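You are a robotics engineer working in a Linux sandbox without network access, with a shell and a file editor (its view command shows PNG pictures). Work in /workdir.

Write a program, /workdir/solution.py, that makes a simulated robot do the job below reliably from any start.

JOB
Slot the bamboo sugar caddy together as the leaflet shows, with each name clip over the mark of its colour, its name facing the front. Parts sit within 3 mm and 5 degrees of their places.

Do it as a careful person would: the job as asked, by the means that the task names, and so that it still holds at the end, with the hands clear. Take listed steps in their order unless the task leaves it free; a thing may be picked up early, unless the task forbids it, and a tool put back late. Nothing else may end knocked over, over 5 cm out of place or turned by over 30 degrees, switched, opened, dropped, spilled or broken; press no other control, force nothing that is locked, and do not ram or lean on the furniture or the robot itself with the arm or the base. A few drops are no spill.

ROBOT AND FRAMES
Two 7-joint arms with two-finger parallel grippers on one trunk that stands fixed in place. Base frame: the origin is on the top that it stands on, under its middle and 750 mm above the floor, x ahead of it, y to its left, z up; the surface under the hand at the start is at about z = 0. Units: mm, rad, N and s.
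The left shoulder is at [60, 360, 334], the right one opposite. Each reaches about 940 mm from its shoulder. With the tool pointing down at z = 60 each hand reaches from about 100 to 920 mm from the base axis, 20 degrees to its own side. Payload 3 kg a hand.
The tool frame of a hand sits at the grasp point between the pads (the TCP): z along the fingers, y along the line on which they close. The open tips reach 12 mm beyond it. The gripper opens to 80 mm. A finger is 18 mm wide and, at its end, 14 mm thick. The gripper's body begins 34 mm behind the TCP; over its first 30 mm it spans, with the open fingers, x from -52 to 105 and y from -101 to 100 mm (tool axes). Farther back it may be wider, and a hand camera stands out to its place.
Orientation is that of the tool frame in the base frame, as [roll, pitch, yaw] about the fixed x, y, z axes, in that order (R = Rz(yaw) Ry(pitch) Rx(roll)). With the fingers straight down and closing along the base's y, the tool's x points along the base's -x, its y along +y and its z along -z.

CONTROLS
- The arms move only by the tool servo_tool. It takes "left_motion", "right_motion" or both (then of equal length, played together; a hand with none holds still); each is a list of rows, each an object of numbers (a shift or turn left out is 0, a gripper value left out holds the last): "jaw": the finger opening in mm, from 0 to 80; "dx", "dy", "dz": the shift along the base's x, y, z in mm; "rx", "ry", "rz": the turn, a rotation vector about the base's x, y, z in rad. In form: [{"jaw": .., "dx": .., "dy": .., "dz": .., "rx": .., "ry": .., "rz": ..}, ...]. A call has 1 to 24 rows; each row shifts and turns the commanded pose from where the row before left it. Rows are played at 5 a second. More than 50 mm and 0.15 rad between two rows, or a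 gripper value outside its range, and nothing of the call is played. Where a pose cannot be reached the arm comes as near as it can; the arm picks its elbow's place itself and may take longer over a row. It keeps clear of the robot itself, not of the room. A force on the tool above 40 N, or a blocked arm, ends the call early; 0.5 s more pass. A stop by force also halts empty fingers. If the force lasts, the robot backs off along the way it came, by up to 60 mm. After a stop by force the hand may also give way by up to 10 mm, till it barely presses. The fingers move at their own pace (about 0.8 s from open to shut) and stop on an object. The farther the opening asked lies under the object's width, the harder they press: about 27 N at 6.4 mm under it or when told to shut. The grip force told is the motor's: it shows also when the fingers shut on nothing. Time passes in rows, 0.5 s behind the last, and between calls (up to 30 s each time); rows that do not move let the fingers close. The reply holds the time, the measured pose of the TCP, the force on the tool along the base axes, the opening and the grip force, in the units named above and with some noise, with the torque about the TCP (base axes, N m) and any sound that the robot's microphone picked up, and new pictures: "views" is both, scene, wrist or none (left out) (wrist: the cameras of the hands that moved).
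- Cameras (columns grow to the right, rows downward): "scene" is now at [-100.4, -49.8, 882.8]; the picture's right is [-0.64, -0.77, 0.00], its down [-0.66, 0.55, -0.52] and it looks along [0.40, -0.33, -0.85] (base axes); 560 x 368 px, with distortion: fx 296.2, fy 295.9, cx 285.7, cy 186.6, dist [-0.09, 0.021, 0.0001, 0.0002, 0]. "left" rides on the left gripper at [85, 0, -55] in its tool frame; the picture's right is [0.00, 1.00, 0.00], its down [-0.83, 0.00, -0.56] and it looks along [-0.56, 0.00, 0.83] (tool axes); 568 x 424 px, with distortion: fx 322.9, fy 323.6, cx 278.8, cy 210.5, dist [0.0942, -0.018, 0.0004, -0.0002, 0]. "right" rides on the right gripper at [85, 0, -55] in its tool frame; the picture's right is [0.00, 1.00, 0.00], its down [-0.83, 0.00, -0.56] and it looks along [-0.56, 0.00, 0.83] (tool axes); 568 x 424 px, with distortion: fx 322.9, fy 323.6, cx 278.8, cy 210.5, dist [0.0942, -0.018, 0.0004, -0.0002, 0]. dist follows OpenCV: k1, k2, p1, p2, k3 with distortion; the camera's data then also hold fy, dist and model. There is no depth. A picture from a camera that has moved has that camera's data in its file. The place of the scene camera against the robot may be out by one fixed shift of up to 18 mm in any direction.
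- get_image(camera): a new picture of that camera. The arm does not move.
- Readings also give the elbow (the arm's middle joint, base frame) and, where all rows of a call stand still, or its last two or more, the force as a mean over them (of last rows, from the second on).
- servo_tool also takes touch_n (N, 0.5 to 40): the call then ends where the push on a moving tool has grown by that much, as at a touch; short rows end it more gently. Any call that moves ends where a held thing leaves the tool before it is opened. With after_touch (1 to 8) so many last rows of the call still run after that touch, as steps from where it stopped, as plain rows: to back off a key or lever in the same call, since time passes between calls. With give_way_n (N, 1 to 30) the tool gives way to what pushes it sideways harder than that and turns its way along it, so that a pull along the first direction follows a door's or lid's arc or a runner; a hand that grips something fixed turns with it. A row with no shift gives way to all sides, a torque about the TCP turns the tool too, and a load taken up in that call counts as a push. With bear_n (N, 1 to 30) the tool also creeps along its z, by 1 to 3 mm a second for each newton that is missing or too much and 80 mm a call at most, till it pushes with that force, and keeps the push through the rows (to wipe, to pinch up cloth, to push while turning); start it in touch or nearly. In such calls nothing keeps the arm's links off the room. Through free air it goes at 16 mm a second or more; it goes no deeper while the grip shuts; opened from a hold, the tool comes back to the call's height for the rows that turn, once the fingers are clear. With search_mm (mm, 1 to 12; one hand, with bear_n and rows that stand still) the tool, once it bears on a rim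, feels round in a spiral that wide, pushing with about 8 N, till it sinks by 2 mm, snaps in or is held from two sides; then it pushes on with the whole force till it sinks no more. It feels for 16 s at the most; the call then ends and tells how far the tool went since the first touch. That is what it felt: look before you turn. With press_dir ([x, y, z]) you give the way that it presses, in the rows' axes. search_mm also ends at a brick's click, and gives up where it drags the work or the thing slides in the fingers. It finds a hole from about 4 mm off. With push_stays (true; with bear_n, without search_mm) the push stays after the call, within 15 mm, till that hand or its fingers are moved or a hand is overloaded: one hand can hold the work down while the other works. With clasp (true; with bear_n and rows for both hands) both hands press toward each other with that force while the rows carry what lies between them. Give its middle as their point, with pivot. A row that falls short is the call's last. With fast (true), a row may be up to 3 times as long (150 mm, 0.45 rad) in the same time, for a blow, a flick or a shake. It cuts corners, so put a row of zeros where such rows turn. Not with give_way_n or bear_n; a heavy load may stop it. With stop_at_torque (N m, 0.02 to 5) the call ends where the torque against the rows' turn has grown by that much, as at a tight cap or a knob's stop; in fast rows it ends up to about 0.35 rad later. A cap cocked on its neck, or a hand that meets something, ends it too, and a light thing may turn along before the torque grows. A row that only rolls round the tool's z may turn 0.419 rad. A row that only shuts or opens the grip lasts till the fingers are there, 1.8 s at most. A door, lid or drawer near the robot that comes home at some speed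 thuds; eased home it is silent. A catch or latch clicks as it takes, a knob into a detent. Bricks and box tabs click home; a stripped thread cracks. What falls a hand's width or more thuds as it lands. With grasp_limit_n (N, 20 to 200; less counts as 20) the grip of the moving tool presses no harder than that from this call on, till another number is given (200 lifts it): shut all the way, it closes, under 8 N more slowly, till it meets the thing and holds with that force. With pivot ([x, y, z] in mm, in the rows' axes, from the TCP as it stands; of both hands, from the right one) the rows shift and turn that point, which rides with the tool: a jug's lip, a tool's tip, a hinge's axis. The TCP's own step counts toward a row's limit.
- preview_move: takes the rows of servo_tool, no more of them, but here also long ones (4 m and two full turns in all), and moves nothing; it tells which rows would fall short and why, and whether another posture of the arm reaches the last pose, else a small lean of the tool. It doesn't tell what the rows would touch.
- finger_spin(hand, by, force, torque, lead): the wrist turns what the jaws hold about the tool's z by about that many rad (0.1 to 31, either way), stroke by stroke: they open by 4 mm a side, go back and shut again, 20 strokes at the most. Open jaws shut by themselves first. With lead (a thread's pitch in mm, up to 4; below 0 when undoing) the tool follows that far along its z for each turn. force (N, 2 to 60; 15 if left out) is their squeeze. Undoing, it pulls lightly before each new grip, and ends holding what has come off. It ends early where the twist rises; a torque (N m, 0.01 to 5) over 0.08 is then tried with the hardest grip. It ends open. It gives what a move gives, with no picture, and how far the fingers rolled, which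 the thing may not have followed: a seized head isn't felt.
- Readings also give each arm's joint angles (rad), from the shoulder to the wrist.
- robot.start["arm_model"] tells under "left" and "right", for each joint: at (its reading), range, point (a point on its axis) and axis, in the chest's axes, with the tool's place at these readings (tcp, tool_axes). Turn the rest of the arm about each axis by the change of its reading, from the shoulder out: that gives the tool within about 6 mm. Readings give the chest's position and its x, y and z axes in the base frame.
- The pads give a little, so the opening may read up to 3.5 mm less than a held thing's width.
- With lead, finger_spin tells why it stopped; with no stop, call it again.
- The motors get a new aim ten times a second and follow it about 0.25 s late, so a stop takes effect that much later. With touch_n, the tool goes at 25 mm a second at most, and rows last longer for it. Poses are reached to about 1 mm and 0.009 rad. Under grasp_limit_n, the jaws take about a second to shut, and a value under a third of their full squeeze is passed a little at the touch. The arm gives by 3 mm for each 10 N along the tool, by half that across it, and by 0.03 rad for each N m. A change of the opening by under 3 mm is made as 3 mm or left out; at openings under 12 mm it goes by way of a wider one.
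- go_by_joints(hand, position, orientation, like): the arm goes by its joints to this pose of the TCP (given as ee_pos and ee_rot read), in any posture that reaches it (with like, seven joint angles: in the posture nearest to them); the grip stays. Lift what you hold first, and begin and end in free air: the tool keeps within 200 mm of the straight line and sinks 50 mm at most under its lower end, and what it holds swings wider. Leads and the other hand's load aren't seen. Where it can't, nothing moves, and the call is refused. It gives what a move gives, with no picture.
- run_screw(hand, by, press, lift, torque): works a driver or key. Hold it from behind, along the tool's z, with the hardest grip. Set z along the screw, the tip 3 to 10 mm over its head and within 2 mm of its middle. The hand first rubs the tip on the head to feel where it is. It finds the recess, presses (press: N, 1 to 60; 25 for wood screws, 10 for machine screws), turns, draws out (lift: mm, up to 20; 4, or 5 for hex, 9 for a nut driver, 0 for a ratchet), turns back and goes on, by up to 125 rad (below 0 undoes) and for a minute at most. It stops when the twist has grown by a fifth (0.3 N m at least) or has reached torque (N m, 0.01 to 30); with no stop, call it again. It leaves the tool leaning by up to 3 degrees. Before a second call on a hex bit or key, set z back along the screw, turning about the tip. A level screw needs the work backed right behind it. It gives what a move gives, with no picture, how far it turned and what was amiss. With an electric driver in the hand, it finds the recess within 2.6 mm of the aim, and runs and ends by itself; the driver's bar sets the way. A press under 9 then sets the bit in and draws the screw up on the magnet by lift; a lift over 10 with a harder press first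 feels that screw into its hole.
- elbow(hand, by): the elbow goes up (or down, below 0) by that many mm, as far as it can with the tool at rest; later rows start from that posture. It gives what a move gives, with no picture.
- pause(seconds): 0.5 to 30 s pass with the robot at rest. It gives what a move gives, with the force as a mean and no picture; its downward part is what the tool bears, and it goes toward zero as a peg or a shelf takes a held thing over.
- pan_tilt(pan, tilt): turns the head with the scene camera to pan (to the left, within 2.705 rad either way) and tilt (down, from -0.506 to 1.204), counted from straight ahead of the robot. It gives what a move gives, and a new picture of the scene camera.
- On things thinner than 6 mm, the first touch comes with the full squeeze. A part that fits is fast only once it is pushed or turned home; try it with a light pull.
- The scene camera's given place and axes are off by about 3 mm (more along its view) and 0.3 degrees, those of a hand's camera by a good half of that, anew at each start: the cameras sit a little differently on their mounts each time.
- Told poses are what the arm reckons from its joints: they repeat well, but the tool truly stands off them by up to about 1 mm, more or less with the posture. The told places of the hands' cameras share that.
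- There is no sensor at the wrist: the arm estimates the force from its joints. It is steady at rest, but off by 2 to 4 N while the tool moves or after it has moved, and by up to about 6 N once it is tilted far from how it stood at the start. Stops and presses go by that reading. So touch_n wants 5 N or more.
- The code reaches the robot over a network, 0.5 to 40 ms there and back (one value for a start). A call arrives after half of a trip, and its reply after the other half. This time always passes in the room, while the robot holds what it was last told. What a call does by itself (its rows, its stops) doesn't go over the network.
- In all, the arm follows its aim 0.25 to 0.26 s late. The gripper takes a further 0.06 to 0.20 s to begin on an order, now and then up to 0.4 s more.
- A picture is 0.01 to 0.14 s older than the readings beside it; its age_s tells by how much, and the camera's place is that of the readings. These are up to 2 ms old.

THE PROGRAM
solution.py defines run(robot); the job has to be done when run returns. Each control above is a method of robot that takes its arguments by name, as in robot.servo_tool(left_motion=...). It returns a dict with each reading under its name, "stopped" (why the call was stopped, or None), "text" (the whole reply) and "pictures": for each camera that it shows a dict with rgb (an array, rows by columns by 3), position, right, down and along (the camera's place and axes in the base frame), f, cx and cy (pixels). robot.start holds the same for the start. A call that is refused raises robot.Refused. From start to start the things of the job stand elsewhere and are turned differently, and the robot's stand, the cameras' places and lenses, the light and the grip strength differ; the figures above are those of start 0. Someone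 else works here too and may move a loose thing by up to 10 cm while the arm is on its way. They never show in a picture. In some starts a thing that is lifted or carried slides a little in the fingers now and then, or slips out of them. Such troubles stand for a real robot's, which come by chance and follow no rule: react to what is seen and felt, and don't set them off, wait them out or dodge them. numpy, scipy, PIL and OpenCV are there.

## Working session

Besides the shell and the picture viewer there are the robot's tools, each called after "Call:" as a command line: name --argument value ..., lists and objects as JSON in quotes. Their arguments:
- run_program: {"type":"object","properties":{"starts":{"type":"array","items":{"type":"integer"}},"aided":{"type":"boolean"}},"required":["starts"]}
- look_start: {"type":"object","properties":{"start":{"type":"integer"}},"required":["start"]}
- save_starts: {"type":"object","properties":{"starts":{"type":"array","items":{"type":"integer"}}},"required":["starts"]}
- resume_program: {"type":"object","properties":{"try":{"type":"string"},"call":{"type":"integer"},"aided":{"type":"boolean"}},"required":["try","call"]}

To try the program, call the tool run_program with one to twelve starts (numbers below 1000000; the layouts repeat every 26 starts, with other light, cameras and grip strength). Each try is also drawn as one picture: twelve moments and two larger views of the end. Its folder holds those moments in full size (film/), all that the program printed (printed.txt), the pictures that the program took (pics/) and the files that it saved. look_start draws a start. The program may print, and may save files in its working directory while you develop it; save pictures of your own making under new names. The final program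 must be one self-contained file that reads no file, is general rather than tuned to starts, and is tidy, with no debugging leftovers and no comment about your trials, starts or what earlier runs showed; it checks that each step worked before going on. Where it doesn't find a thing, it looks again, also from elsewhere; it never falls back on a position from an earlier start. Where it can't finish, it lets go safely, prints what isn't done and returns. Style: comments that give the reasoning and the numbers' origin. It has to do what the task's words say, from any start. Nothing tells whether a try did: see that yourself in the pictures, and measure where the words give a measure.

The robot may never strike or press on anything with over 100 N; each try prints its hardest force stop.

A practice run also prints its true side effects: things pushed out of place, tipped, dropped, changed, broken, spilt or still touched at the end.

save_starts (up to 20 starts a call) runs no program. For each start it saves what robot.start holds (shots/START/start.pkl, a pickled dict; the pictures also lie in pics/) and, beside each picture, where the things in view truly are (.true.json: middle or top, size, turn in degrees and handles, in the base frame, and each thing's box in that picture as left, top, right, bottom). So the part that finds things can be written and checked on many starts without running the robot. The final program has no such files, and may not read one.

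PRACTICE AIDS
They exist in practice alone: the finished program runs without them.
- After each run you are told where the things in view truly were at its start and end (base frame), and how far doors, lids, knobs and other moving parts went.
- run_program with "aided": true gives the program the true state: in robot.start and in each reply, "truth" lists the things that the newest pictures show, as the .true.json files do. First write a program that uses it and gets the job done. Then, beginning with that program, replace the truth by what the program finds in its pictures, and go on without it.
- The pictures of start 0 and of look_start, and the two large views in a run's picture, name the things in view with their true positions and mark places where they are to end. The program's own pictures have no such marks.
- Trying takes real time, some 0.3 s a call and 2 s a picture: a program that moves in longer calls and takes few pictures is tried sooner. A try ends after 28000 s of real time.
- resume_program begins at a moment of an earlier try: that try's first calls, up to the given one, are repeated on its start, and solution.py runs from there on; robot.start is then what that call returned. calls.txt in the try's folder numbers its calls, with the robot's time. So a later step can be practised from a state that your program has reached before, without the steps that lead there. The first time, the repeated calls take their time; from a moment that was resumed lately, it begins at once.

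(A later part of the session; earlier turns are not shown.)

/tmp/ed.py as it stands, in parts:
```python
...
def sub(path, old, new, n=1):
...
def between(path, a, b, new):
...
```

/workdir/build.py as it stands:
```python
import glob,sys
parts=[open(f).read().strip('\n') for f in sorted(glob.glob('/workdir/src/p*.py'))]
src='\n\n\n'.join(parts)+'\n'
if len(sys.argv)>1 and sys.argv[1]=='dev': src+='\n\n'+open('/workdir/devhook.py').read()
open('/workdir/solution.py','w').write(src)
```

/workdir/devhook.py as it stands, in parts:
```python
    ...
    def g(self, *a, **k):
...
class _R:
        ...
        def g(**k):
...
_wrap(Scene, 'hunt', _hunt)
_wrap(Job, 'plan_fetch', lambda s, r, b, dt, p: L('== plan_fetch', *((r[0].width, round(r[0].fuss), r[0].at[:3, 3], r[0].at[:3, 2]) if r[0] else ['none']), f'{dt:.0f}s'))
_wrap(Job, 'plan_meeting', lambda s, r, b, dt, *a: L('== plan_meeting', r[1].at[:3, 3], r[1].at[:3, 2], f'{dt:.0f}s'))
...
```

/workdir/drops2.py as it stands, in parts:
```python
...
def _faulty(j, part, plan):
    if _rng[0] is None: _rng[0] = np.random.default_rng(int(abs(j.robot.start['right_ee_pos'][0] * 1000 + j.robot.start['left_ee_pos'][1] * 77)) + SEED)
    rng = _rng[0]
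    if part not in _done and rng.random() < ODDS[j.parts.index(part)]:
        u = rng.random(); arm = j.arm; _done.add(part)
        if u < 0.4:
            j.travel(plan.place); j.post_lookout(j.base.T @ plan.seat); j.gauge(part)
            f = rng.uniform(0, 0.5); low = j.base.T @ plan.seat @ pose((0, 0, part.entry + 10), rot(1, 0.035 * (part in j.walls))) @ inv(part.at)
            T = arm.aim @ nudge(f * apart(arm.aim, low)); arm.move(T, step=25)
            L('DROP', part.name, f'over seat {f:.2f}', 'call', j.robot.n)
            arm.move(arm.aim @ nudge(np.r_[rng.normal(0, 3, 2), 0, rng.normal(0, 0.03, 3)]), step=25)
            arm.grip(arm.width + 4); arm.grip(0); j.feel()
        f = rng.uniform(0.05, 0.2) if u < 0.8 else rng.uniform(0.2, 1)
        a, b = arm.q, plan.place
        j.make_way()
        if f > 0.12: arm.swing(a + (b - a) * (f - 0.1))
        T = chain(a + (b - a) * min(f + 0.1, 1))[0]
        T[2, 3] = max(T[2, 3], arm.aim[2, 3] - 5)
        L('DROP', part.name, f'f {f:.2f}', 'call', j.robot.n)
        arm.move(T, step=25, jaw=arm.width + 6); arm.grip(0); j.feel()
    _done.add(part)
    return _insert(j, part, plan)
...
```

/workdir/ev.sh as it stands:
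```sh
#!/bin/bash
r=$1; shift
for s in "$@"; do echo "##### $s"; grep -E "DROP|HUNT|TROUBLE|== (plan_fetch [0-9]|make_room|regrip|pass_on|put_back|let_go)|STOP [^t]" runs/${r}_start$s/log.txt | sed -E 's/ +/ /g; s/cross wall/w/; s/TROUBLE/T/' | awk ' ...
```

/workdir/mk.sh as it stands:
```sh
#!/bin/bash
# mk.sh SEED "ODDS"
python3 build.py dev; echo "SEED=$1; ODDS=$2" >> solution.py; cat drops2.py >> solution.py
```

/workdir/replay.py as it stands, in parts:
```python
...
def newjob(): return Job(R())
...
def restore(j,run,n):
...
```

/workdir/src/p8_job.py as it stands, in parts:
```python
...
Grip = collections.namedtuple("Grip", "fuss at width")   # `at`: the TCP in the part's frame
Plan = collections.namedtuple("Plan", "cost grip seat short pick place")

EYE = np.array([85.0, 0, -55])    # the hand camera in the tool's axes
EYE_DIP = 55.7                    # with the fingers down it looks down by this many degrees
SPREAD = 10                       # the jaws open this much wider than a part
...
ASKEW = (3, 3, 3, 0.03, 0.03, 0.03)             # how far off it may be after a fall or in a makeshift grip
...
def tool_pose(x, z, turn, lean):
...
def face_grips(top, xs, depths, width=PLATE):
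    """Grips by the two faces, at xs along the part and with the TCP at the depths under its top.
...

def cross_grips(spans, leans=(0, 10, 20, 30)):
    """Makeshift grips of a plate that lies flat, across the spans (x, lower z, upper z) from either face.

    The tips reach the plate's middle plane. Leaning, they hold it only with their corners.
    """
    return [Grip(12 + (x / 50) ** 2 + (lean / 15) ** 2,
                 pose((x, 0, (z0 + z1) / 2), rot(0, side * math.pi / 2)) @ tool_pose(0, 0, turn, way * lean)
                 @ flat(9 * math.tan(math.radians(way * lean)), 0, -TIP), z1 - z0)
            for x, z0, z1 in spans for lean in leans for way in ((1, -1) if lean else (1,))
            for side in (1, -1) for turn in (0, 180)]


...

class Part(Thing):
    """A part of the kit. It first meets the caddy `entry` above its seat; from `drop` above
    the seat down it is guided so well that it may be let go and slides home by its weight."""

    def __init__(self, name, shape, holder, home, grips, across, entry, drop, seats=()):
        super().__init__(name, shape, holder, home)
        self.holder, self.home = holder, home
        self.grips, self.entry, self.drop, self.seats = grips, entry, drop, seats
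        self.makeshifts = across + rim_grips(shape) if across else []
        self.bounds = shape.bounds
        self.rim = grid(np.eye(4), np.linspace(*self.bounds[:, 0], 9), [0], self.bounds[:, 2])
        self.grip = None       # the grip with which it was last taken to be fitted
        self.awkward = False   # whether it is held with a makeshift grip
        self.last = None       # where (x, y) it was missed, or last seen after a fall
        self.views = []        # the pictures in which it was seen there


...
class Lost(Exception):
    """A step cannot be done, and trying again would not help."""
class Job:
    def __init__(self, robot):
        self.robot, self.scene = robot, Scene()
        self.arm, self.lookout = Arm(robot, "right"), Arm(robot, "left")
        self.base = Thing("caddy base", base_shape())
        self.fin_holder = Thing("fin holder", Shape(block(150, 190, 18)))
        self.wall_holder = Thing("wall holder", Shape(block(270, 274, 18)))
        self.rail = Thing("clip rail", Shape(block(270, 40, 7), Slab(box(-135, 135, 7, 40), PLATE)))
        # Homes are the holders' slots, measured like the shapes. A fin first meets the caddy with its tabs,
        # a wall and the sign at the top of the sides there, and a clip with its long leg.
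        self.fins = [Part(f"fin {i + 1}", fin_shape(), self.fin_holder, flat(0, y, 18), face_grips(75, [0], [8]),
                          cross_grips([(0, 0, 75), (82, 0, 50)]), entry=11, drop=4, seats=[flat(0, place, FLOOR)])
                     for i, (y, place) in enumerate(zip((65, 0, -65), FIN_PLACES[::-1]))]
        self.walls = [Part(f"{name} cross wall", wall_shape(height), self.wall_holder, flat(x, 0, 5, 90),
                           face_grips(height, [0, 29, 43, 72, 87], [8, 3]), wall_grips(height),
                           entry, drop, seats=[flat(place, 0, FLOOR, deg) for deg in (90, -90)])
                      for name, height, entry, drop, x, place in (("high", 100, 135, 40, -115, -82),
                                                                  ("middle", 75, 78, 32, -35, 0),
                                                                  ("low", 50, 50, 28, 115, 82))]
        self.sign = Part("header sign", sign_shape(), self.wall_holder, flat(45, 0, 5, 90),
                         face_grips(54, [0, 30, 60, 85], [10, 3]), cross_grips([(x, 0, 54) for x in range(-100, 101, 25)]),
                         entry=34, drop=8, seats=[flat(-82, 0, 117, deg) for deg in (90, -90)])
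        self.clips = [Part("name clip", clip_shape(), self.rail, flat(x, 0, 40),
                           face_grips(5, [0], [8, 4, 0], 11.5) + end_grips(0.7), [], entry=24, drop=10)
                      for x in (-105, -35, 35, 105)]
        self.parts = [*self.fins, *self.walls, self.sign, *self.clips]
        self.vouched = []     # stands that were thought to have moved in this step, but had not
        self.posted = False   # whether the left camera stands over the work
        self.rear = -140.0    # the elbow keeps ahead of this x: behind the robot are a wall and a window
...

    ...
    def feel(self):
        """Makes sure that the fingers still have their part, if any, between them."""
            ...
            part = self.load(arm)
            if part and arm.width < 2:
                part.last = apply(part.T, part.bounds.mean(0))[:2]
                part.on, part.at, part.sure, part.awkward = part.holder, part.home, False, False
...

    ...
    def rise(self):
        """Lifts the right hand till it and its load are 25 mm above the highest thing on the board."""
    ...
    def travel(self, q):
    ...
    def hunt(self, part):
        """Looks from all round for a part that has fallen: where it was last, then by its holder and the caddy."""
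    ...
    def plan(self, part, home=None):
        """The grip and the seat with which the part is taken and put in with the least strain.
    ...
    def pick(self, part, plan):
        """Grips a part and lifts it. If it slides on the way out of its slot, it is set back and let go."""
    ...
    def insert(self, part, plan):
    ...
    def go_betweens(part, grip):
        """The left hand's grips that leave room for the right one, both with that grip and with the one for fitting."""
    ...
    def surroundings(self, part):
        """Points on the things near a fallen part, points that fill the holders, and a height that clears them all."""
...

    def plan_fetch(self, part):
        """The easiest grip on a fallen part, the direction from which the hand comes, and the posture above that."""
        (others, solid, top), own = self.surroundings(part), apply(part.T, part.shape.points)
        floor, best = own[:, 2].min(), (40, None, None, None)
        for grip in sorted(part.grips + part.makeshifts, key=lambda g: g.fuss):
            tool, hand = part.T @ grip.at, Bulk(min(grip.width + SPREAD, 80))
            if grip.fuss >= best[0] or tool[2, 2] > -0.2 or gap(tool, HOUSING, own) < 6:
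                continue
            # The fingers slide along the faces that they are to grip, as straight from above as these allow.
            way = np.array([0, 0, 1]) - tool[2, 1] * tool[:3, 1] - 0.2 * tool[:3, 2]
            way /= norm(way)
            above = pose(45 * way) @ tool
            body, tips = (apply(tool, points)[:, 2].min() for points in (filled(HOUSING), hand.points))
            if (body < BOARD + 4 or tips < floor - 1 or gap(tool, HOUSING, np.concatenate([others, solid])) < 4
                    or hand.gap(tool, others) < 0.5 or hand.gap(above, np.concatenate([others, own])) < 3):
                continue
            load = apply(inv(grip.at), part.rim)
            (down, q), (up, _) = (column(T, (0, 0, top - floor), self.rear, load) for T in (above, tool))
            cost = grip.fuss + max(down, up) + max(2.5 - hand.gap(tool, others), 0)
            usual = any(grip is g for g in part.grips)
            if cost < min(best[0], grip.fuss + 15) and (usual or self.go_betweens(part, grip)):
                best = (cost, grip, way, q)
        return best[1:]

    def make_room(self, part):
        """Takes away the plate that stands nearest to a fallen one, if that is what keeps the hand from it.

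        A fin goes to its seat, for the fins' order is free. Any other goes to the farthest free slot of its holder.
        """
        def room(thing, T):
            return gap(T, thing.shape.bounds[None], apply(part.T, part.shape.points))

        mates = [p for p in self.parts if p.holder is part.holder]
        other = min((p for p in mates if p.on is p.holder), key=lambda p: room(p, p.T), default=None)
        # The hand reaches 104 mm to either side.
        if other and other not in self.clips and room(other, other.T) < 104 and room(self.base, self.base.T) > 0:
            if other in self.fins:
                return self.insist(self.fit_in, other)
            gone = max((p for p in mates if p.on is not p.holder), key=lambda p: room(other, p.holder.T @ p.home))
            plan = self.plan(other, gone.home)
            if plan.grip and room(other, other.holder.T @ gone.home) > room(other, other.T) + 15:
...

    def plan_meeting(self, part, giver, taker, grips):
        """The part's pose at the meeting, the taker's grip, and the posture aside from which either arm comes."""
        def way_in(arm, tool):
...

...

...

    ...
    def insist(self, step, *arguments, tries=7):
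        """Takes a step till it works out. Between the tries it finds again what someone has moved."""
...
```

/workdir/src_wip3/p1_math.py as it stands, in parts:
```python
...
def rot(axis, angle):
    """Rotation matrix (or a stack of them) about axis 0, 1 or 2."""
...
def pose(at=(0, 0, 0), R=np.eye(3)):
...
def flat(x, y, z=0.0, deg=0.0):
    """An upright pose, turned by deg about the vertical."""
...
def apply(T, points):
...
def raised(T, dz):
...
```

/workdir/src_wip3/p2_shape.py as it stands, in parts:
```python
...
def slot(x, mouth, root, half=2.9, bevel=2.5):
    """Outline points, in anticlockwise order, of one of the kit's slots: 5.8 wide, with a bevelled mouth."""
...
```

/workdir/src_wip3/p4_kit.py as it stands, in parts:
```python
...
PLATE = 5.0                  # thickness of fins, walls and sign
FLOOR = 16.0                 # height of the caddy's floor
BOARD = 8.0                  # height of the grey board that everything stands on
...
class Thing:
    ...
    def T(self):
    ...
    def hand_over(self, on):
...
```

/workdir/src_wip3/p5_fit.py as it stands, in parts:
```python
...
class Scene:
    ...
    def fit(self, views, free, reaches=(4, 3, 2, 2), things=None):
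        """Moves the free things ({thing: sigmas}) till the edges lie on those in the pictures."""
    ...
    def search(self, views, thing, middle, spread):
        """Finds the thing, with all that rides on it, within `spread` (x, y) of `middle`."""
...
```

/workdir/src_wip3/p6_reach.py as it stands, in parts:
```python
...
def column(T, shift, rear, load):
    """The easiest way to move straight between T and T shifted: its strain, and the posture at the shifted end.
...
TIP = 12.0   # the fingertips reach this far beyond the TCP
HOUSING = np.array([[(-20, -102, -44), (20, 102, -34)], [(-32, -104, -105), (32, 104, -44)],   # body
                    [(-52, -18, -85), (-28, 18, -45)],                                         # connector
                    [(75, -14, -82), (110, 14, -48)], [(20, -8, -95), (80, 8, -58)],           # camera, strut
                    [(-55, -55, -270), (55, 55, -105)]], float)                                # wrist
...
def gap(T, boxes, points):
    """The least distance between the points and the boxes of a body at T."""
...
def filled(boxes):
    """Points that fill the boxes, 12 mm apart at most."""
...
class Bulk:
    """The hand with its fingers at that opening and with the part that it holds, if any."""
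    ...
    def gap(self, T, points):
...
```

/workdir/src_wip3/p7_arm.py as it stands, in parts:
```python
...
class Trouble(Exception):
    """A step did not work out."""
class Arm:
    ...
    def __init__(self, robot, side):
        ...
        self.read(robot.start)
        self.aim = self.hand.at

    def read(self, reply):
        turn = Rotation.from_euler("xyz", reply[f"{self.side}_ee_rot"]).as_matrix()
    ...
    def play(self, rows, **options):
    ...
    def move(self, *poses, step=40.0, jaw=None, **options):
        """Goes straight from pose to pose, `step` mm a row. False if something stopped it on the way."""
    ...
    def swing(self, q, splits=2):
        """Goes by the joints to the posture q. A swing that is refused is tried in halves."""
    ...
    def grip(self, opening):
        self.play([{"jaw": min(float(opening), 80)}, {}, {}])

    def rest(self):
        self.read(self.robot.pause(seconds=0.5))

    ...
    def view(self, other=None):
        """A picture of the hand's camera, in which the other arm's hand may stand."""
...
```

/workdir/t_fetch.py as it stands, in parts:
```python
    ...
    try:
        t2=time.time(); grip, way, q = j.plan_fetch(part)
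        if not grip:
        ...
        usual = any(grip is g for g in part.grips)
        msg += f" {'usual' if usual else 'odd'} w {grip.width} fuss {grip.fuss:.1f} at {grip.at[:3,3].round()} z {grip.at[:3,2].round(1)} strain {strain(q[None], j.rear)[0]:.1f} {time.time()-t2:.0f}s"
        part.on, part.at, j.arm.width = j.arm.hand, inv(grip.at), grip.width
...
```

```bash
cd /workdir && python3 - <<'E'
import sys; sys.path.insert(0,'/tmp')
from ed import *
J='/workdir/src/p8_job.py'
between(J,'def cross_grips(','class Part(Thing):','''def cross_grips(spans, leans=(0, 10, 20, 30), turns=(0, 180)):
    """Makeshift grips of a plate that lies flat, from either face, across the spans (x, z, width).

    The tips reach the plate's middle plane. Leaning, they hold it only with their corners, which let it swing.
    """
    return [Grip(12 + (x / 50) ** 2 + (lean / 15) ** 2 * (1 + abs(x) / 30),
                 pose((x, 0, z), rot(0, side * math.pi / 2)) @ tool_pose(0, 0, turn, way * lean)
                 @ flat(9 * math.tan(math.radians(way * lean)), 0, -TIP), width)
            for x, z, width in spans for lean in leans for way in ((1, -1) if lean else (1,))
            for side in (1, -1) for turn in turns]


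def wall_grips(height):
    """Across a wall between its slots or, if the jaws are too narrow for that, with a tip's corner in a slot."""
    if height < 80:
        return cross_grips([(side * x, height / 2, height) for x in (29, 87, 104) for side in (1, -1)])
    return cross_grips([(0, 0.75 * height, height / 2)], [45])


def fin_grips():
    """Across a fin's middle or low step or, where the hand has room only along the fin, across a tab."""
    return (cross_grips([(0, 37.5, 75), (82, 25, 50)])
            + cross_grips([(x, -11, 30) for x in (-42, 42)], (0, 10), (90, -90)))


''')
sub(J,'''                          cross_grips([(0, 0, 75), (82, 0, 50)]), entry=11, drop=4, seats=[flat(0, place, FLOOR)])''',
'''                          fin_grips(), entry=11, drop=4, seats=[flat(0, place, FLOOR)])''')
sub(J,'''                         face_grips(54, [0, 30, 60, 85], [10, 3]), cross_grips([(x, 0, 54) for x in range(-100, 101, 25)]),
''','''                         face_grips(54, [0, 30, 60, 85], [10, 3]),
                         cross_grips([(x, 27, 54) for x in range(-100, 101, 25)]),
''')
sub(J,'''Plan = collections.namedtuple("Plan", "cost grip seat short pick place")
''','''Plan = collections.namedtuple("Plan", "cost grip seat short pick place")
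Rescue = collections.namedtuple("Rescue", "cost grip at opening way pick")   # how a fallen part is taken
''')
between(J,'    def plan_fetch(self, part):','    def plan_meeting(','''    def plan_fetch(self, part):
        """The easiest way to take a fallen part; where there is none, its grip is None."""
        (others, solid, top), own = self.surroundings(part), apply(part.T, part.shape.points)
        floor, best = own[:, 2].min(), Rescue(40, *[None] * 5)
        # A plate that leans by up to 45 degrees may also be taken with level jaws, which right it as they shut.
        lean = math.atan(-part.T[2, 1] / part.T[2, 2])
        for roll, grip in itertools.product((0, lean), sorted(part.grips + part.makeshifts, key=lambda g: g.fuss)):
            if roll and (grip.width > PLATE or abs(roll) > math.pi / 4):
                continue
            at, fuss = pose(grip.at[:3, 3], rot(0, roll) @ grip.at[:3, :3]), grip.fuss + 10 * abs(roll)
            tool, opening = part.T @ at, min(grip.width + SPREAD + 2 * TIP * abs(math.tan(roll)), 80)
            if fuss >= best.cost or tool[2, 2] > -0.2 or gap(tool, HOUSING, own) < 6:
                continue
            # The fingers slide along the faces that they are to grip, as straight from above as these allow.
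            way = np.array([0, 0, 1]) - tool[2, 1] * tool[:3, 1] - 0.2 * tool[:3, 2]
            way /= norm(way)
            above, hand = pose(45 * way) @ tool, Bulk(opening)
            body, tips = (apply(tool, points)[:, 2].min() for points in (filled(HOUSING), hand.points))
            if (body < BOARD + 4 or tips < floor - 1 or gap(tool, HOUSING, np.concatenate([others, solid])) < 4
                    or hand.gap(tool, others) < 0.5 or hand.gap(above, np.concatenate([others, own])) < 3):
                continue
            load = apply(inv(grip.at), part.rim)
            (down, q), (up, _) = (column(T, (0, 0, top - floor), self.rear, load) for T in (above, tool))
            cost = fuss + max(down, up) + max(2.5 - hand.gap(tool, others), 0)
            usual = any(grip is g for g in part.grips)
            if cost < min(best.cost, fuss + 15) and (usual or self.go_betweens(part, grip)):
                best = Rescue(cost, grip, at, opening, way, q)
        return best

    def make_room(self, part):
        """Takes away the plate that stands nearest to a fallen one, if that is what keeps the hand from it.

        A fin goes to its seat, for the fins' order is free. Any other goes to a free slot of its holder.
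        """
        def room(thing):
            return gap(thing.T, thing.shape.bounds[None], apply(part.T, part.shape.points))

        mates = [p for p in self.parts if p.holder is part.holder and p not in self.clips]
        other = min((p for p in mates if p.on is p.holder), key=room, default=None)
        if other in self.fins:
            if room(other) < 104 and room(self.base) > 0:   # the hand reaches 104 mm to either side
                return self.insist(self.fit_in, other)
        elif other:
            for gone in [p for p in mates if p.on is not p.holder]:
                # The sign is too long for a wall's slot, and stands over it on the holder's top.
                home = other.at = raised(gone.home, 13 if other is self.sign else 0)
                helps, other.at = room(other) > 15 and self.plan_fetch(part).grip, other.home
                if helps and (plan := self.plan(other, home)).grip:
                    self.pick(other, plan)
                    gone.home, other.home = other.home, home
                    return self.insist(self.put_back, other)
        raise Lost(f"the hand cannot get at the {part.name} where it has fallen")

    def fetch(self, part):
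        """Picks up a part from where it has fallen."""
        arm, (_, grip, at, opening, way, q), part.sure = self.arm, self.plan_fetch(part), False
        if not grip:
            self.make_room(part)
            raise Trouble("it lay where the hand had no room")
        self.travel(q)
        if arm.move(pose(45 * way) @ part.T @ at, step=25, jaw=opening):
            self.scene.fit([*part.views, arm.view()], {part: ASKEW}, (7, 5, 3, 2))
            tool, floor = part.T @ at, apply(part.T, part.shape.points)[:, 2].min()
            arm.move(pose(20 * way) @ tool, tool, step=5, touch_n=7)
            if (arm.hand.T - tool)[:3, 3] @ way < 2:
                if grip.width > 20:   # across the part, the tips go on down to what it lies on
                    arm.move(pose(-5 * way) @ tool, step=1.5, touch_n=5)
                arm.grip(0)
                if abs(arm.width - grip.width) < 2.5:
                    righted = tool @ inv(grip.at)
                    part.at = raised(righted, floor - apply(righted, part.shape.points)[:, 2].min())
                    part.hand_over(arm.hand)
                    part.sure, part.awkward = True, all(grip is not g for g in part.grips)
                    arm.move(raised(arm.aim, 28), step=7)
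                    return self.rise()
                arm.grip(opening)
            arm.move(pose(45 * way) @ tool, step=10)
        for grips in (part.grips, part.makeshifts):
            grips[:] = [g._replace(fuss=g.fuss + 5) if g is grip else g for g in grips]
        raise Trouble("the fingers get no hold of it")

''')
sub(J,"            if part and arm.width < 2:\n","            if part and arm.width < arm.gripped / 2:\n")
A='/workdir/src/p7_arm.py'
sub(A,'''        self.aim = self.hand.at

    def read(''','''        self.aim, self.gripped = self.hand.at, self.width   # `gripped`: the opening that the last grip ended with

    def read(''')
sub(A,'''{}, {}])

    def rest''','''{}, {}])
        self.gripped = self.width

    def rest''')
D='/workdir/devhook.py'
sub(D,"*((r[0].width, round(r[0].fuss), r[0].at[:3, 3], r[0].at[:3, 2]) if r[0] else ['none'])","*((r.grip.width, round(r.cost), round(r.opening), r.at[:3, 3], r.at[:3, 2]) if r.grip else ['none'])")
s=open('/workdir/drops2.py').read()
s=s.replace("arm.grip(arm.width + 4); arm.grip(0); j.feel()","arm.play([{'jaw': arm.width + 4}, {}, {}]); arm.play([{'jaw': 0}, {}, {}]); j.feel()").replace("jaw=arm.width + 6); arm.grip(0); j.feel()","jaw=arm.width + 6); arm.play([{'jaw': 0}, {}, {}]); j.feel()")
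open('/workdir/drops2.py','w').write(s)
sub('/workdir/t_fetch.py',"grip, way, q = j.plan_fetch(part)","r = j.plan_fetch(part); grip, q = r.grip, r.pick")
sub('/workdir/t_fetch.py',"w {grip.width} fuss","w {grip.width} open {r.opening:.0f} fuss")
E
python3 build.py dev; cat replay.py; cat > t_fetch2.py <<'E'
# plans the fetch for the last state of a run's hunt (re-hunts from the logged pose)
from replay import *
import re
for run, which in [a.split(':') for a in sys.argv[1:]]:
    lines = open(f'runs/{run}/log.txt').read().split('\n')
    idx = [i for i, l in enumerate(lines) if 'HUNT' in l][int(which)]
    ns = [int(m[1]) for l in lines[:idx] if (m := re.match(r' view (\d+)', l))][-4:]
    j = newjob(); views = [restore(j, run, n) for n in ns]
    name = re.match(r' *HUNT (.*?) [01]\.\d\d', lines[idx])[1]
    part = next(p for p in j.parts if p.name == name)
    cache = f'/tmp/pose_{run}_{which}.pkl'
    part.grip = j.plan(part).grip
    part.hand_over(None)
    try: part.at = pickle.load(open(cache, 'rb'))
    except OSError:
        mid = np.array(re.search(r'\[(.*?)\]', lines[idx])[1].split(), float)[:2]
        j.scene.hunt(views, part, mid, 130); pickle.dump(part.at, open(cache, 'wb'))
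    part.last = apply(part.T, part.bounds.mean(0))[:2]
    t = time.time(); r = j.plan_fetch(part)
    print(run, lines[idx][:60], '| now', apply(part.T, part.bounds.mean(0)).round(), 'base-rel', apply(inv(j.base.T) @ part.T, part.bounds.mean(0)).round())
    print('    ', *((r.grip.width, round(r.cost, 1), round(r.opening), r.at[:3, 3], r.at[:3, 2], (part.T @ r.at)[:3, 2]) if r.grip else ['none']), f'{time.time() - t:.0f}s', flush=True)
E
timeout 500 python3 t_fetch2.py 030_start26:2 030_start26:5 030_start27:0 030_start31:0 030_start32:0 030_start35:0 030_start28:1 030_start33:1; timeout 60 python3 t_fetch.py 16 17 | cut -c1-200
```

```text
import sys,time,json,glob,pickle,os
exec(''.join(open(f).read() for f in sorted(glob.glob('/workdir/src/p*.py'))))
_h=open('/workdir/devhook.py').read(); exec(_h[_h.index('def _restore'):_h.index('_run = run')])
np.set_printoptions(precision=2,suppress=True,linewidth=170)
class R: start=pickle.load(open('/workdir/shots/0/start.pkl','rb'))
def newjob(): return Job(R())
def state(run,n): return pickle.load(open(f'/workdir/runs/{run}/v{n:03d}.pkl','rb'))
def getview(j,run,n):
    s=state(run,n); T=s['told']
    pic=dict(right=T[:3,0],down=T[:3,1],along=T[:3,2],position=T[:3,3],f=s['f'][0],fy=s['f'][1],cx=s['centre'][0],cy=s['centre'][1],dist=s['dist'],rgb=s['rgb'])
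    fing=[[(FINGER,a[0]@flat(0,0,0,d)@flat(0,a[1]/2-0.7)) for d in(0,180)] for a in s['arms']]
    v=View(pic,j.arm.camera,fing[0]) if s['side']=='right' else View(pic,j.lookout.camera,fing[0]+fing[1]+[(HAND,s['arms'][0][0])])
    v.n=n; v.state=s
    return v
def restore(j,run,n):
    _restore(j,state(run,n)); return getview(j,run,n)
def d6(A,B):
    v=apart(A,B); return np.r_[v[:3],np.degrees(v[3:])]
def draw(j,v,s=1.5):
    im=cv2.resize(np.clip(v.rgb*220/np.percentile(v.rgb,98),0,255).astype(np.uint8),None,fx=s,fy=s,interpolation=cv2.INTER_CUBIC)
    for _,E,o in j.scene.sightings([v],j.scene.things):
        miss,w=v.misses(E,3)
        for u,m,ww in zip(v.project(E[:,0]),miss,w): cv2.circle(im,tuple(np.round(((u+.5)*s-.5)*8).astype(int)),6,(0,255,0) if ww*np.exp(-.5*m**2)>.4 else (255,0,0),-1,cv2.LINE_AA,3)
    return im
def show(ims,cols=2):
    while len(ims)%cols: ims.append(ims[0]*0)
    cv2.imwrite('/workdir/pics/m.png',np.vstack([np.hstack(ims[i:i+cols]) for i in range(0,len(ims),cols)])[...,::-1])
030_start26    HUNT fin 2 0.67 [287.8 -513.6 25.9] tilt 90 T [1.2 -1.1 - | now [ 288. -514.   26.] base-rel [12. -0. 19.]
     30 15.4 40 [ 42. -12. -11.] [ 0.  1. -0.] [-0.   -0.01 -1.  ] 1s
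030_start26    HUNT fin 2 0.68 [274. -521.2 26.4] tilt 89 T [1.2 0.6 0.6 | now [ 274. -521.   26.] base-rel [-2. -8. 19.]
     none 0s
030_start27    HUNT fin 2 0.63 [326.9 -519.9 26.4] tilt 90 T [0.1 0.6 0. | now [ 327. -520.   26.] base-rel [  0. -55.  18.]
     30 16.7 40 [ 42.    12.09 -10.48] [-0.   -0.98 -0.17] [-0.01  0.18 -0.98] 2s
030_start31    HUNT fin 1 0.67 [388.8 -406.9 26.4] tilt 90 T [0.2 -0.6 0 | now [ 389. -407.   26.] base-rel [18. 65. 18.]
     30 12.8 40 [ 42. -12. -11.] [ 0.  1. -0.] [ 0.  0. -1.] 1s
030_start32    HUNT fin 1 0.74 [338.6 -394.3 69. ] tilt 33 T [-0.6 0.2 0 | now [ 339. -394.   69.] base-rel [ 0. 86. 60.]
     5.0 18.4 30 [-65.25   0.    92.  ] [-0.64  0.41 -0.64] [-0.66 -0.02 -0.75] 2s
030_start35    HUNT fin 3 0.73 [330.6 -504.5 67.1] tilt 35 T [0.4 -0.1 1 | now [ 331. -504.   67.] base-rel [ -0. -28.  59.]
     5.0 17.2 32 [-21.75   0.    76.17] [-0.64  0.44 -0.63] [-0.65 -0.01 -0.76] 2s
030_start28    HUNT high cross wall 0.82 [312.5 -251.8 54.4] tilt 56 T [ | now [ 313. -252.   54.] base-rel [-47. 264.  46.]
     none 1s
030_start33    HUNT low cross wall 0.86 [473.6 -485.1 16.5] tilt 102 T [ | now [ 474. -485.   17.] base-rel [135.  12.   8.]
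     none 1s
16 fin 1 tilt 39 z [22.0, 113.0]: odd w 5.0 open 35 fuss 10.6 at [-22.   0.  76.] z [ 0.  0. -1.] strain 0.0 2s
     83 left at [44.  0. -3.] z [-0.6  0.   0.8] strains [0.4, 0.5] back strains [0.3, 0.6] 17s
17 fin 3 tilt 22 z [26.0, 131.0]: -> no grip
```

```bash
cd /workdir && cp -r src src_wip4 && ./mk.sh 11 "[.3,.3,.3,.4,.5,.6,.7,0,0,0,0]"
```

```text
(no output)
```

Call:
run_program --starts '[26,27,30,31,32,35]' --aided true

```text
start 26: the program ran to its end; ended at 1032 s after 601 calls; force stops 0; side effects: none; picture: runs/031_start26/film.png
truly, at the start (base frame, mm): caddy base middle [276.0, -513.0, 84.0], turned 88.0 degrees; stepped fin middle [278.0, -784.0, 71.0], turned 178.0 degrees; stepped fin middle [280.0, -719.0, 71.0], turned 178.0 degrees; low cross wall middle [430.0, -228.0, 38.0], turned 88.0 degrees; middle cross wall middle [280.0, -223.0, 51.0], turned 88.0 degrees; high cross wall middle [200.0, -221.0, 63.0], turned 88.0 degrees; header sign middle [360.0, -226.0, 40.0], turned 88.0 degrees; name clip middle [442.0, -503.0, 39.0], turned 88.0 degrees; name clip middle [437.0, -643.0, 39.0], turned 88.0 degrees; name clip middle [444.0, -433.0, 39.0], turned 88.0 degrees; name clip middle [440.0, -573.0, 39.0], turned 88.0 degrees; clip rail middle [441.0, -538.0, 28.0], turned 88.0 degrees; long grey board middle [306.0, -514.0, 4.0], turned 88.0 degrees; wall holder middle [315.0, -224.0, 17.0], turned 88.0 degrees
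truly, at the end (base frame, mm): caddy base middle [276.0, -513.0, 84.0], turned 88.0 degrees; stepped fin middle [275.0, -571.0, 69.0], turned 178.0 degrees; stepped fin middle [277.0, -514.0, 69.0], turned 178.0 degrees; stepped fin middle [278.0, -456.0, 69.0], turned 178.0 degrees; low cross wall middle [357.0, -576.0, 73.0], turned 89.0 degrees; middle cross wall middle [276.0, -514.0, 62.0], turned -92.0 degrees; high cross wall middle [194.0, -511.0, 74.0], turned -92.0 degrees; header sign middle [360.0, -226.0, 40.0], turned 88.0 degrees; name clip middle [442.0, -503.0, 39.0], turned 88.0 degrees; name clip middle [437.0, -643.0, 39.0], turned 88.0 degrees; name clip middle [444.0, -433.0, 39.0], turned 88.0 degrees; name clip middle [440.0, -573.0, 39.0], turned 88.0 degrees; clip rail middle [441.0, -538.0, 28.0], turned 88.0 degrees; long grey board middle [306.0, -514.0, 4.0], turned 88.0 degrees; fin holder middle [278.0, -782.0, 17.0], turned 88.0 degrees; wall holder middle [315.0, -224.0, 17.0], turned 88.0 degrees
The job is broken off: it is not seen to slide home
Not in place: low cross wall, header sign, name clip, name clip, name clip, name clip.
calls 601 t 1032.3 cpu 228

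start 27: the program ran to its end; ended at 686 s after 361 calls; force stops 0; side effects: none; picture: runs/031_start27/film.png
truly, at the start (base frame, mm): caddy base middle [325.0, -464.0, 84.0], turned 91.0 degrees; stepped fin middle [343.0, -799.0, 71.0], turned -179.0 degrees; stepped fin middle [341.0, -734.0, 71.0], turned -179.0 degrees; stepped fin middle [340.0, -669.0, 71.0], turned -179.0 degrees; low cross wall middle [463.0, -171.0, 38.0], turned 91.0 degrees; middle cross wall middle [313.0, -174.0, 51.0], turned 91.0 degrees; high cross wall middle [233.0, -176.0, 63.0], turned 91.0 degrees; header sign middle [393.0, -173.0, 40.0], turned 91.0 degrees; name clip middle [489.0, -445.0, 39.0], turned 91.0 degrees; name clip middle [493.0, -585.0, 39.0], turned 91.0 degrees; name clip middle [488.0, -375.0, 39.0], turned 91.0 degrees; name clip middle [491.0, -515.0, 39.0], turned 91.0 degrees; leaflet middle [-7.0, -700.0, 133.0], turned 79.0 degrees; fin holder middle [341.0, -734.0, 17.0], turned 91.0 degrees; wall holder middle [348.0, -174.0, 17.0], turned 91.0 degrees
truly, at the end (base frame, mm): caddy base middle [325.0, -464.0, 84.0], turned 91.0 degrees; stepped fin middle [326.0, -522.0, 69.0], turned -179.0 degrees; stepped fin middle [325.0, -464.0, 69.0], turned -179.0 degrees; stepped fin middle [323.0, -406.0, 69.0], turned -179.0 degrees; low cross wall middle [407.0, -462.0, 49.0], turned 91.0 degrees; middle cross wall middle [325.0, -464.0, 62.0], turned 91.0 degrees; high cross wall middle [243.0, -466.0, 74.0], turned -88.0 degrees; header sign middle [243.0, -466.0, 152.0], turned 91.0 degrees; name clip middle [489.0, -445.0, 39.0], turned 91.0 degrees; name clip middle [493.0, -585.0, 39.0], turned 91.0 degrees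; name clip middle [488.0, -375.0, 39.0], turned 91.0 degrees; name clip middle [491.0, -515.0, 39.0], turned 91.0 degrees; long grey board middle [355.0, -464.0, 4.0], turned 91.0 degrees; clip rail middle [490.0, -480.0, 28.0], turned 91.0 degrees; fin holder middle [341.0, -734.0, 17.0], turned 91.0 degrees; leaflet middle [-7.0, -700.0, 133.0], turned 79.0 degrees
The job is broken off: test over
Not in place: name clip, name clip, name clip, name clip.
calls 361 t 686.0 cpu 157

start 30: the program ran to its end; ended at 616 s after 334 calls; force stops 0; side effects: none; picture: runs/031_start30/film.png
truly, at the start (base frame, mm): caddy base middle [380.0, -456.0, 84.0], turned 90.0 degrees; stepped fin middle [388.0, -791.0, 71.0], turned 180.0 degrees; stepped fin middle [388.0, -726.0, 71.0], turned 180.0 degrees; stepped fin middle [389.0, -661.0, 71.0], turned 180.0 degrees; low cross wall middle [527.0, -167.0, 38.0], turned 90.0 degrees; middle cross wall middle [377.0, -166.0, 51.0], turned 90.0 degrees; high cross wall middle [297.0, -165.0, 63.0], turned 90.0 degrees; header sign middle [457.0, -167.0, 40.0], turned 90.0 degrees; name clip middle [545.0, -442.0, 39.0], turned 90.0 degrees; name clip middle [544.0, -582.0, 39.0], turned 90.0 degrees; name clip middle [546.0, -372.0, 39.0], turned 90.0 degrees; name clip middle [545.0, -512.0, 39.0], turned 90.0 degrees; long grey board middle [410.0, -456.0, 4.0], turned 90.0 degrees; clip rail middle [545.0, -477.0, 28.0], turned 90.0 degrees; fin holder middle [388.0, -726.0, 17.0], turned 90.0 degrees; wall holder middle [412.0, -166.0, 17.0], turned 90.0 degrees
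truly, at the end (base frame, mm): caddy base middle [380.0, -456.0, 84.0], turned 90.0 degrees; stepped fin middle [380.0, -514.0, 69.0], turned 179.0 degrees; stepped fin middle [380.0, -456.0, 69.0], turned 180.0 degrees; stepped fin middle [381.0, -398.0, 69.0], turned 179.0 degrees; low cross wall middle [463.0, -457.0, 49.0], turned 90.0 degrees; middle cross wall middle [380.0, -456.0, 62.0], turned -90.0 degrees; high cross wall middle [298.0, -455.0, 74.0], turned -91.0 degrees; header sign middle [298.0, -456.0, 152.0], turned -90.0 degrees; name clip middle [545.0, -442.0, 39.0], turned 90.0 degrees; name clip middle [544.0, -582.0, 39.0], turned 90.0 degrees; name clip middle [546.0, -372.0, 39.0], turned 90.0 degrees; name clip middle [545.0, -512.0, 39.0], turned 90.0 degrees; wall holder middle [413.0, -166.0, 17.0], turned 90.0 degrees; long grey board middle [410.0, -456.0, 4.0], turned 90.0 degrees; clip rail middle [545.0, -477.0, 28.0], turned 90.0 degrees
The job is broken off: test over
Not in place: name clip, name clip, name clip, name clip.
calls 334 t 616.2 cpu 136

start 31: the program ran to its end; ended at 702 s after 370 calls; force stops 0; side effects: none; picture: runs/031_start31/film.png
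truly, at the start (base frame, mm): caddy base middle [368.0, -471.0, 84.0], turned 87.0 degrees; stepped fin middle [363.0, -806.0, 71.0], turned 177.0 degrees; stepped fin middle [366.0, -741.0, 71.0], turned 177.0 degrees; stepped fin middle [369.0, -676.0, 71.0], turned 177.0 degrees; low cross wall middle [527.0, -188.0, 38.0], turned 87.0 degrees; middle cross wall middle [377.0, -181.0, 51.0], turned 87.0 degrees; high cross wall middle [297.0, -177.0, 63.0], turned 87.0 degrees; header sign middle [457.0, -185.0, 40.0], turned 87.0 degrees; name clip middle [534.0, -464.0, 39.0], turned 87.0 degrees; name clip middle [527.0, -603.0, 39.0], turned 87.0 degrees; name clip middle [537.0, -394.0, 39.0], turned 87.0 degrees; name clip middle [531.0, -534.0, 39.0], turned 87.0 degrees; long grey board middle [398.0, -472.0, 4.0], turned 87.0 degrees; wall holder middle [412.0, -183.0, 17.0], turned 87.0 degrees; clip rail middle [532.0, -499.0, 28.0], turned 87.0 degrees; fin holder middle [366.0, -741.0, 17.0], turned 87.0 degrees
truly, at the end (base frame, mm): caddy base middle [368.0, -471.0, 84.0], turned 88.0 degrees; stepped fin middle [366.0, -529.0, 69.0], turned 178.0 degrees; stepped fin middle [368.0, -472.0, 69.0], turned 178.0 degrees; stepped fin middle [370.0, -413.0, 69.0], turned 178.0 degrees; low cross wall middle [450.0, -474.0, 49.0], turned 88.0 degrees; middle cross wall middle [368.0, -471.0, 62.0], turned -92.0 degrees; high cross wall middle [286.0, -469.0, 74.0], turned -92.0 degrees; header sign middle [286.0, -468.0, 152.0], turned 88.0 degrees; name clip middle [534.0, -464.0, 39.0], turned 87.0 degrees; name clip middle [527.0, -603.0, 39.0], turned 87.0 degrees; name clip middle [537.0, -394.0, 39.0], turned 87.0 degrees; name clip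 middle [531.0, -534.0, 39.0], turned 87.0 degrees; long grey board middle [398.0, -472.0, 4.0], turned 87.0 degrees; clip rail middle [532.0, -499.0, 28.0], turned 87.0 degrees; fin holder middle [366.0, -741.0, 17.0], turned 87.0 degrees; leaflet middle [49.0, -717.0, 133.0], turned 78.0 degrees
The job is broken off: test over
Not in place: name clip, name clip, name clip, name clip.
calls 370 t 701.7 cpu 156

start 32: the program ran to its end; ended at 759 s after 388 calls; force stops 0; side effects: none; picture: runs/031_start32/film.png
truly, at the start (base frame, mm): caddy base middle [338.0, -480.0, 84.0], turned 90.0 degrees; stepped fin middle [349.0, -815.0, 71.0], turned -180.0 degrees; stepped fin middle [349.0, -750.0, 71.0], turned -180.0 degrees; stepped fin middle [349.0, -685.0, 71.0], turned -180.0 degrees; low cross wall middle [481.0, -190.0, 38.0], turned 90.0 degrees; middle cross wall middle [331.0, -190.0, 51.0], turned 90.0 degrees; high cross wall middle [251.0, -191.0, 63.0], turned 90.0 degrees; header sign middle [411.0, -190.0, 40.0], turned 90.0 degrees; name clip middle [503.0, -464.0, 39.0], turned 90.0 degrees; name clip middle [503.0, -604.0, 39.0], turned 90.0 degrees; name clip middle [502.0, -394.0, 39.0], turned 90.0 degrees; name clip middle [503.0, -534.0, 39.0], turned 90.0 degrees; clip rail middle [503.0, -499.0, 28.0], turned 90.0 degrees; long grey board middle [368.0, -480.0, 4.0], turned 90.0 degrees; wall holder middle [366.0, -190.0, 17.0], turned 90.0 degrees; fin holder middle [349.0, -750.0, 17.0], turned 90.0 degrees
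truly, at the end (base frame, mm): caddy base middle [337.0, -460.0, 84.0], turned 94.0 degrees; stepped fin middle [341.0, -518.0, 69.0], turned -176.0 degrees; stepped fin middle [337.0, -460.0, 69.0], turned -176.0 degrees; stepped fin middle [333.0, -402.0, 69.0], turned -176.0 degrees; low cross wall middle [473.0, -462.0, 16.0], turned 90.0 degrees; middle cross wall middle [337.0, -460.0, 62.0], turned -86.0 degrees; high cross wall middle [256.0, -466.0, 74.0], turned -86.0 degrees; header sign middle [412.0, -190.0, 40.0], turned 90.0 degrees; name clip middle [503.0, -465.0, 39.0], turned 90.0 degrees; name clip middle [503.0, -604.0, 39.0], turned 90.0 degrees; name clip middle [503.0, -395.0, 39.0], turned 90.0 degrees; name clip middle [504.0, -534.0, 39.0], turned 90.0 degrees; clip rail middle [503.0, -499.0, 28.0], turned 90.0 degrees; long grey board middle [368.0, -480.0, 4.0], turned 90.0 degrees; wall holder middle [367.0, -190.0, 17.0], turned 90.0 degrees
The job is broken off: the hand cannot get at the low cross wall where it has fallen
Not in place: low cross wall, header sign, name clip, name clip, name clip, name clip.
calls 388 t 758.7 cpu 191

start 35: the program ran to its end; ended at 500 s after 234 calls; force stops 0; side effects: none; picture: runs/031_start35/film.png
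truly, at the start (base frame, mm): caddy base middle [331.0, -476.0, 84.0], turned 90.0 degrees; stepped fin middle [340.0, -746.0, 71.0], turned 180.0 degrees; stepped fin middle [340.0, -681.0, 71.0], turned 180.0 degrees; low cross wall middle [477.0, -187.0, 38.0], turned 90.0 degrees; middle cross wall middle [327.0, -186.0, 51.0], turned 90.0 degrees; high cross wall middle [247.0, -186.0, 63.0], turned 90.0 degrees; header sign middle [407.0, -187.0, 40.0], turned 90.0 degrees; name clip middle [496.0, -462.0, 39.0], turned 90.0 degrees; name clip middle [496.0, -602.0, 39.0], turned 90.0 degrees; name clip middle [496.0, -392.0, 39.0], turned 90.0 degrees; name clip middle [496.0, -532.0, 39.0], turned 90.0 degrees; clip rail middle [496.0, -497.0, 28.0], turned 90.0 degrees; long grey board middle [361.0, -476.0, 4.0], turned 90.0 degrees; fin holder middle [340.0, -746.0, 17.0], turned 90.0 degrees; wall holder middle [362.0, -186.0, 17.0], turned 90.0 degrees
truly, at the end (base frame, mm): caddy base middle [331.0, -476.0, 84.0], turned 90.0 degrees; stepped fin middle [331.0, -504.0, 67.0], turned 180.0 degrees; stepped fin middle [331.0, -472.0, 69.0], turned 180.0 degrees; stepped fin middle [332.0, -418.0, 69.0], turned 180.0 degrees; low cross wall middle [477.0, -187.0, 38.0], turned 90.0 degrees; middle cross wall middle [327.0, -186.0, 51.0], turned 90.0 degrees; high cross wall middle [247.0, -186.0, 63.0], turned 90.0 degrees; header sign middle [407.0, -187.0, 40.0], turned 90.0 degrees; name clip middle [496.0, -462.0, 39.0], turned 90.0 degrees; name clip middle [496.0, -602.0, 39.0], turned 90.0 degrees; name clip middle [496.0, -392.0, 39.0], turned 90.0 degrees; name clip middle [496.0, -532.0, 39.0], turned 90.0 degrees; long grey board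 middle [361.0, -476.0, 4.0], turned 90.0 degrees; clip rail middle [496.0, -497.0, 28.0], turned 90.0 degrees; fin holder middle [340.0, -746.0, 17.0], turned 90.0 degrees; wall holder middle [362.0, -186.0, 17.0], turned 90.0 degrees
The job is broken off: the fingers get no hold of it
Not in place: fin 3, high cross wall, middle cross wall, low cross wall, header sign, name clip, name clip, name clip, name clip.
calls 234 t 500.2 cpu 165
```

```bash
cd /workdir; N=28 ./ev.sh 031 26 27 30 31 32 35 | grep -v "T it has slipped"
```

```text
##### 26
DROP fin 1 f 0.20 call 30
 HUNT fin 1 0.73 [303.6 -681.2 62.9] tilt 0 T [0.4 -0.8 1.2] tilt 0/-0.2 13s
== plan_fetch 5.0 0 15 [0. 0. 67.] [0. 0. -1.] 0s
== put_back
DROP fin 2 f 0.82 call 116
 HUNT fin 2 0.66 [283.6 -510.8 25.7] tilt 90 T [1.4 -1.3 -1.2] tilt 90/0.3 13s
== plan_fetch 30 18 40 [42. -12. -11.] [0. 1. -0.] 1s
== regrip
== pass_on
== pass_on
DROP fin 3 f 0.43 call 213
 HUNT fin 3 0.74 [289.9 -752.9 81.2] tilt 0 T [0.2 -1. 0.8] tilt 0/-0.2 16s
== plan_fetch 5.0 0 15 [0. 0. 67.] [0. 0. -1.] 0s
DROP middle w f 0.07 call 317
 HUNT middle w 0.69 [281. -230.4 63.3] tilt 0 T [0.5 1.1 0.7] tilt 0/-0.0 15s
== plan_fetch 5.0 4 15 [0. 0. 67.] [0.4 0. -0.9] 4s
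DROP low w f 0.17 call 385
 T the fingers met something
 T it slips from the fingers
 T it does not stand where it did
 T the fingers met something
 T it does not go in
 T it is not seen to slide home
##### 27
DROP fin 2 over seat 0.06 call 69
DROP middle w f 0.30 call 158
 HUNT middle w 0.73 [291.2 -225.6 28.7] tilt 91 T [-0.4 0.4 0.6] tilt 90/-0.1 17s
== plan_fetch 75 17 80 [-29.5 12.1 37.5] [0.2 -1. 0. ] 3s
== regrip
== pass_on
== pass_on
DROP low w over seat 0.25 call 258
DROP header sign f 0.34 call 279
 HUNT header sign 0.72 [392.4 -323.4 75.9] tilt 97 T [-0.2 -0.2 -0.5] tilt 97/20.4 17s
== plan_fetch 54 12 64 [0. -12. 27.] [0. 1. -0.] 1s
== regrip
== pass_on
== pass_on
== let_go
##### 30
DROP low w f 0.13 call 193
 HUNT low w 0.89 [503.8 -206.4 28. ] tilt 90 T [-0.4 1. 0.8] tilt 90/0.1 15s
== make_room
== plan_fetch 50 13 60 [29. 12. 25.] [0. -1. -0.] 2s
== put_back
 T it lay where the hand had no room
 HUNT low w 0.81 [503.5 -206.6 27.7] tilt 91 T [0.6 -1.3 0.6] tilt 90/-0.2 16s
== plan_fetch 50 13 60 [-29. -12. 25.] [0. 1. -0.] 1s
== regrip
== pass_on
== pass_on
DROP header sign over seat 0.50 call 323
== let_go
##### 31
DROP fin 1 f 0.78 call 30
 HUNT fin 1 0.67 [391.7 -405.5 26.3] tilt 90 T [0.3 -0.7 0.5] tilt 90/0.1 16s
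== plan_fetch 30 13 40 [42. -12. -11.] [0. 1. -0.] 1s
== regrip
== pass_on
== pass_on
DROP header sign f 0.54 call 285
 HUNT header sign 0.80 [333.6 -257.5 27.7] tilt 89 T [0.5 -1.3 -0.5] tilt 90/0.0 19s
== plan_fetch 54 18 64 [-100.5 -12.1 27. ] [0.2 1. 0. ] 2s
== regrip
== pass_on
== pass_on
== let_go
##### 32
DROP fin 1 over seat 0.45 call 36
 HUNT fin 1 0.73 [338.4 -394.4 68.8] tilt 33 T [-1.4 -0.6 -0.2] tilt 33/-1.0 18s
== plan_fetch 5.0 18 30 [-65.2 0. 92. ] [-0.6 0.4 -0.6] 2s
 T the fingers get no hold of it
 HUNT fin 1 0.72 [338.2 -396.1 69.6] tilt 29 T [-1.2 0. 0.4] tilt 29/0.4 14s
== plan_fetch 5.0 19 28 [87. 0. 44.5] [0. 0.5 -0.9] 3s
== regrip
== put_back
 T it does not stand where it did
 T the caddy base is not where it was
 HUNT fin 1 0.39 [502.1 -417.8 112.8] tilt 95 T [-1.7 193.7 222.1] tilt 105/69.1 14s
 HUNT fin 1 0.72 [330.5 -639.5 23.9] tilt 105 T [-0.5 0. -0.5] tilt 105/-0.2 18s
== plan_fetch 30 13 40 [42. -12. -11.] [0. 1. -0.] 1s
== regrip
== pass_on
== pass_on
DROP low w over seat 0.20 call 359
 HUNT low w 0.88 [474.4 -461.4 16. ] tilt 76 T [0.6 -0.3 -1.3] tilt 77/-0.1 12s
== make_room
== let_go
##### 35
DROP fin 3 over seat 0.03 call 100
 HUNT fin 3 0.74 [330.5 -504.5 67.1] tilt 35 T [0.4 -0.1 1. ] tilt 35/-1.2 16s
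== plan_fetch 5.0 17 32 [-21.8 0. 76.2] [-0.6 0.4 -0.6] 3s
 T the fingers get no hold of it
 HUNT fin 3 0.74 [330.4 -504.5 67.1] tilt 35 T [0.5 -0.2 1. ] tilt 35/-1.1 14s
== plan_fetch 5.0 17 32 [-21.8 0. 76.2] [-0.3 0.5 -0.8] 3s
 T the fingers get no hold of it
 HUNT fin 3 0.74 [330.6 -504.5 67.4] tilt 35 T [0.4 0. 0.8] tilt 35/-1.1 16s
== plan_fetch 5.0 17 32 [-21.8 0. 76.2] [-0.3 0.5 -0.8] 2s
 T the fingers get no hold of it
 HUNT fin 3 0.74 [330.5 -504.5 67.1] tilt 35 T [0.4 -0.2 1. ] tilt 35/-1.2 12s
== plan_fetch 5.0 19 32 [-43.5 0. 76.2] [-0.3 0.5 -0.8] 3s
 T the fingers get no hold of it
 HUNT fin 3 0.74 [330.6 -504.4 67.1] tilt 35 T [0.4 -0.1 1. ] tilt 35/-1.1 14s
== plan_fetch 5.0 19 32 [-65.2 0. 92. ] [-0.6 0.4 -0.6] 3s
 T the fingers get no hold of it
 HUNT fin 3 0.71 [331.1 -504.6 67.1] tilt 34 T [-0.1 0.5 0.2] tilt 34/-0.1 13s
== plan_fetch 5.0 19 31 [-43.5 0. 76.2] [-0.3 0.5 -0.8] 3s
 T the fingers get no hold of it
== let_go
```

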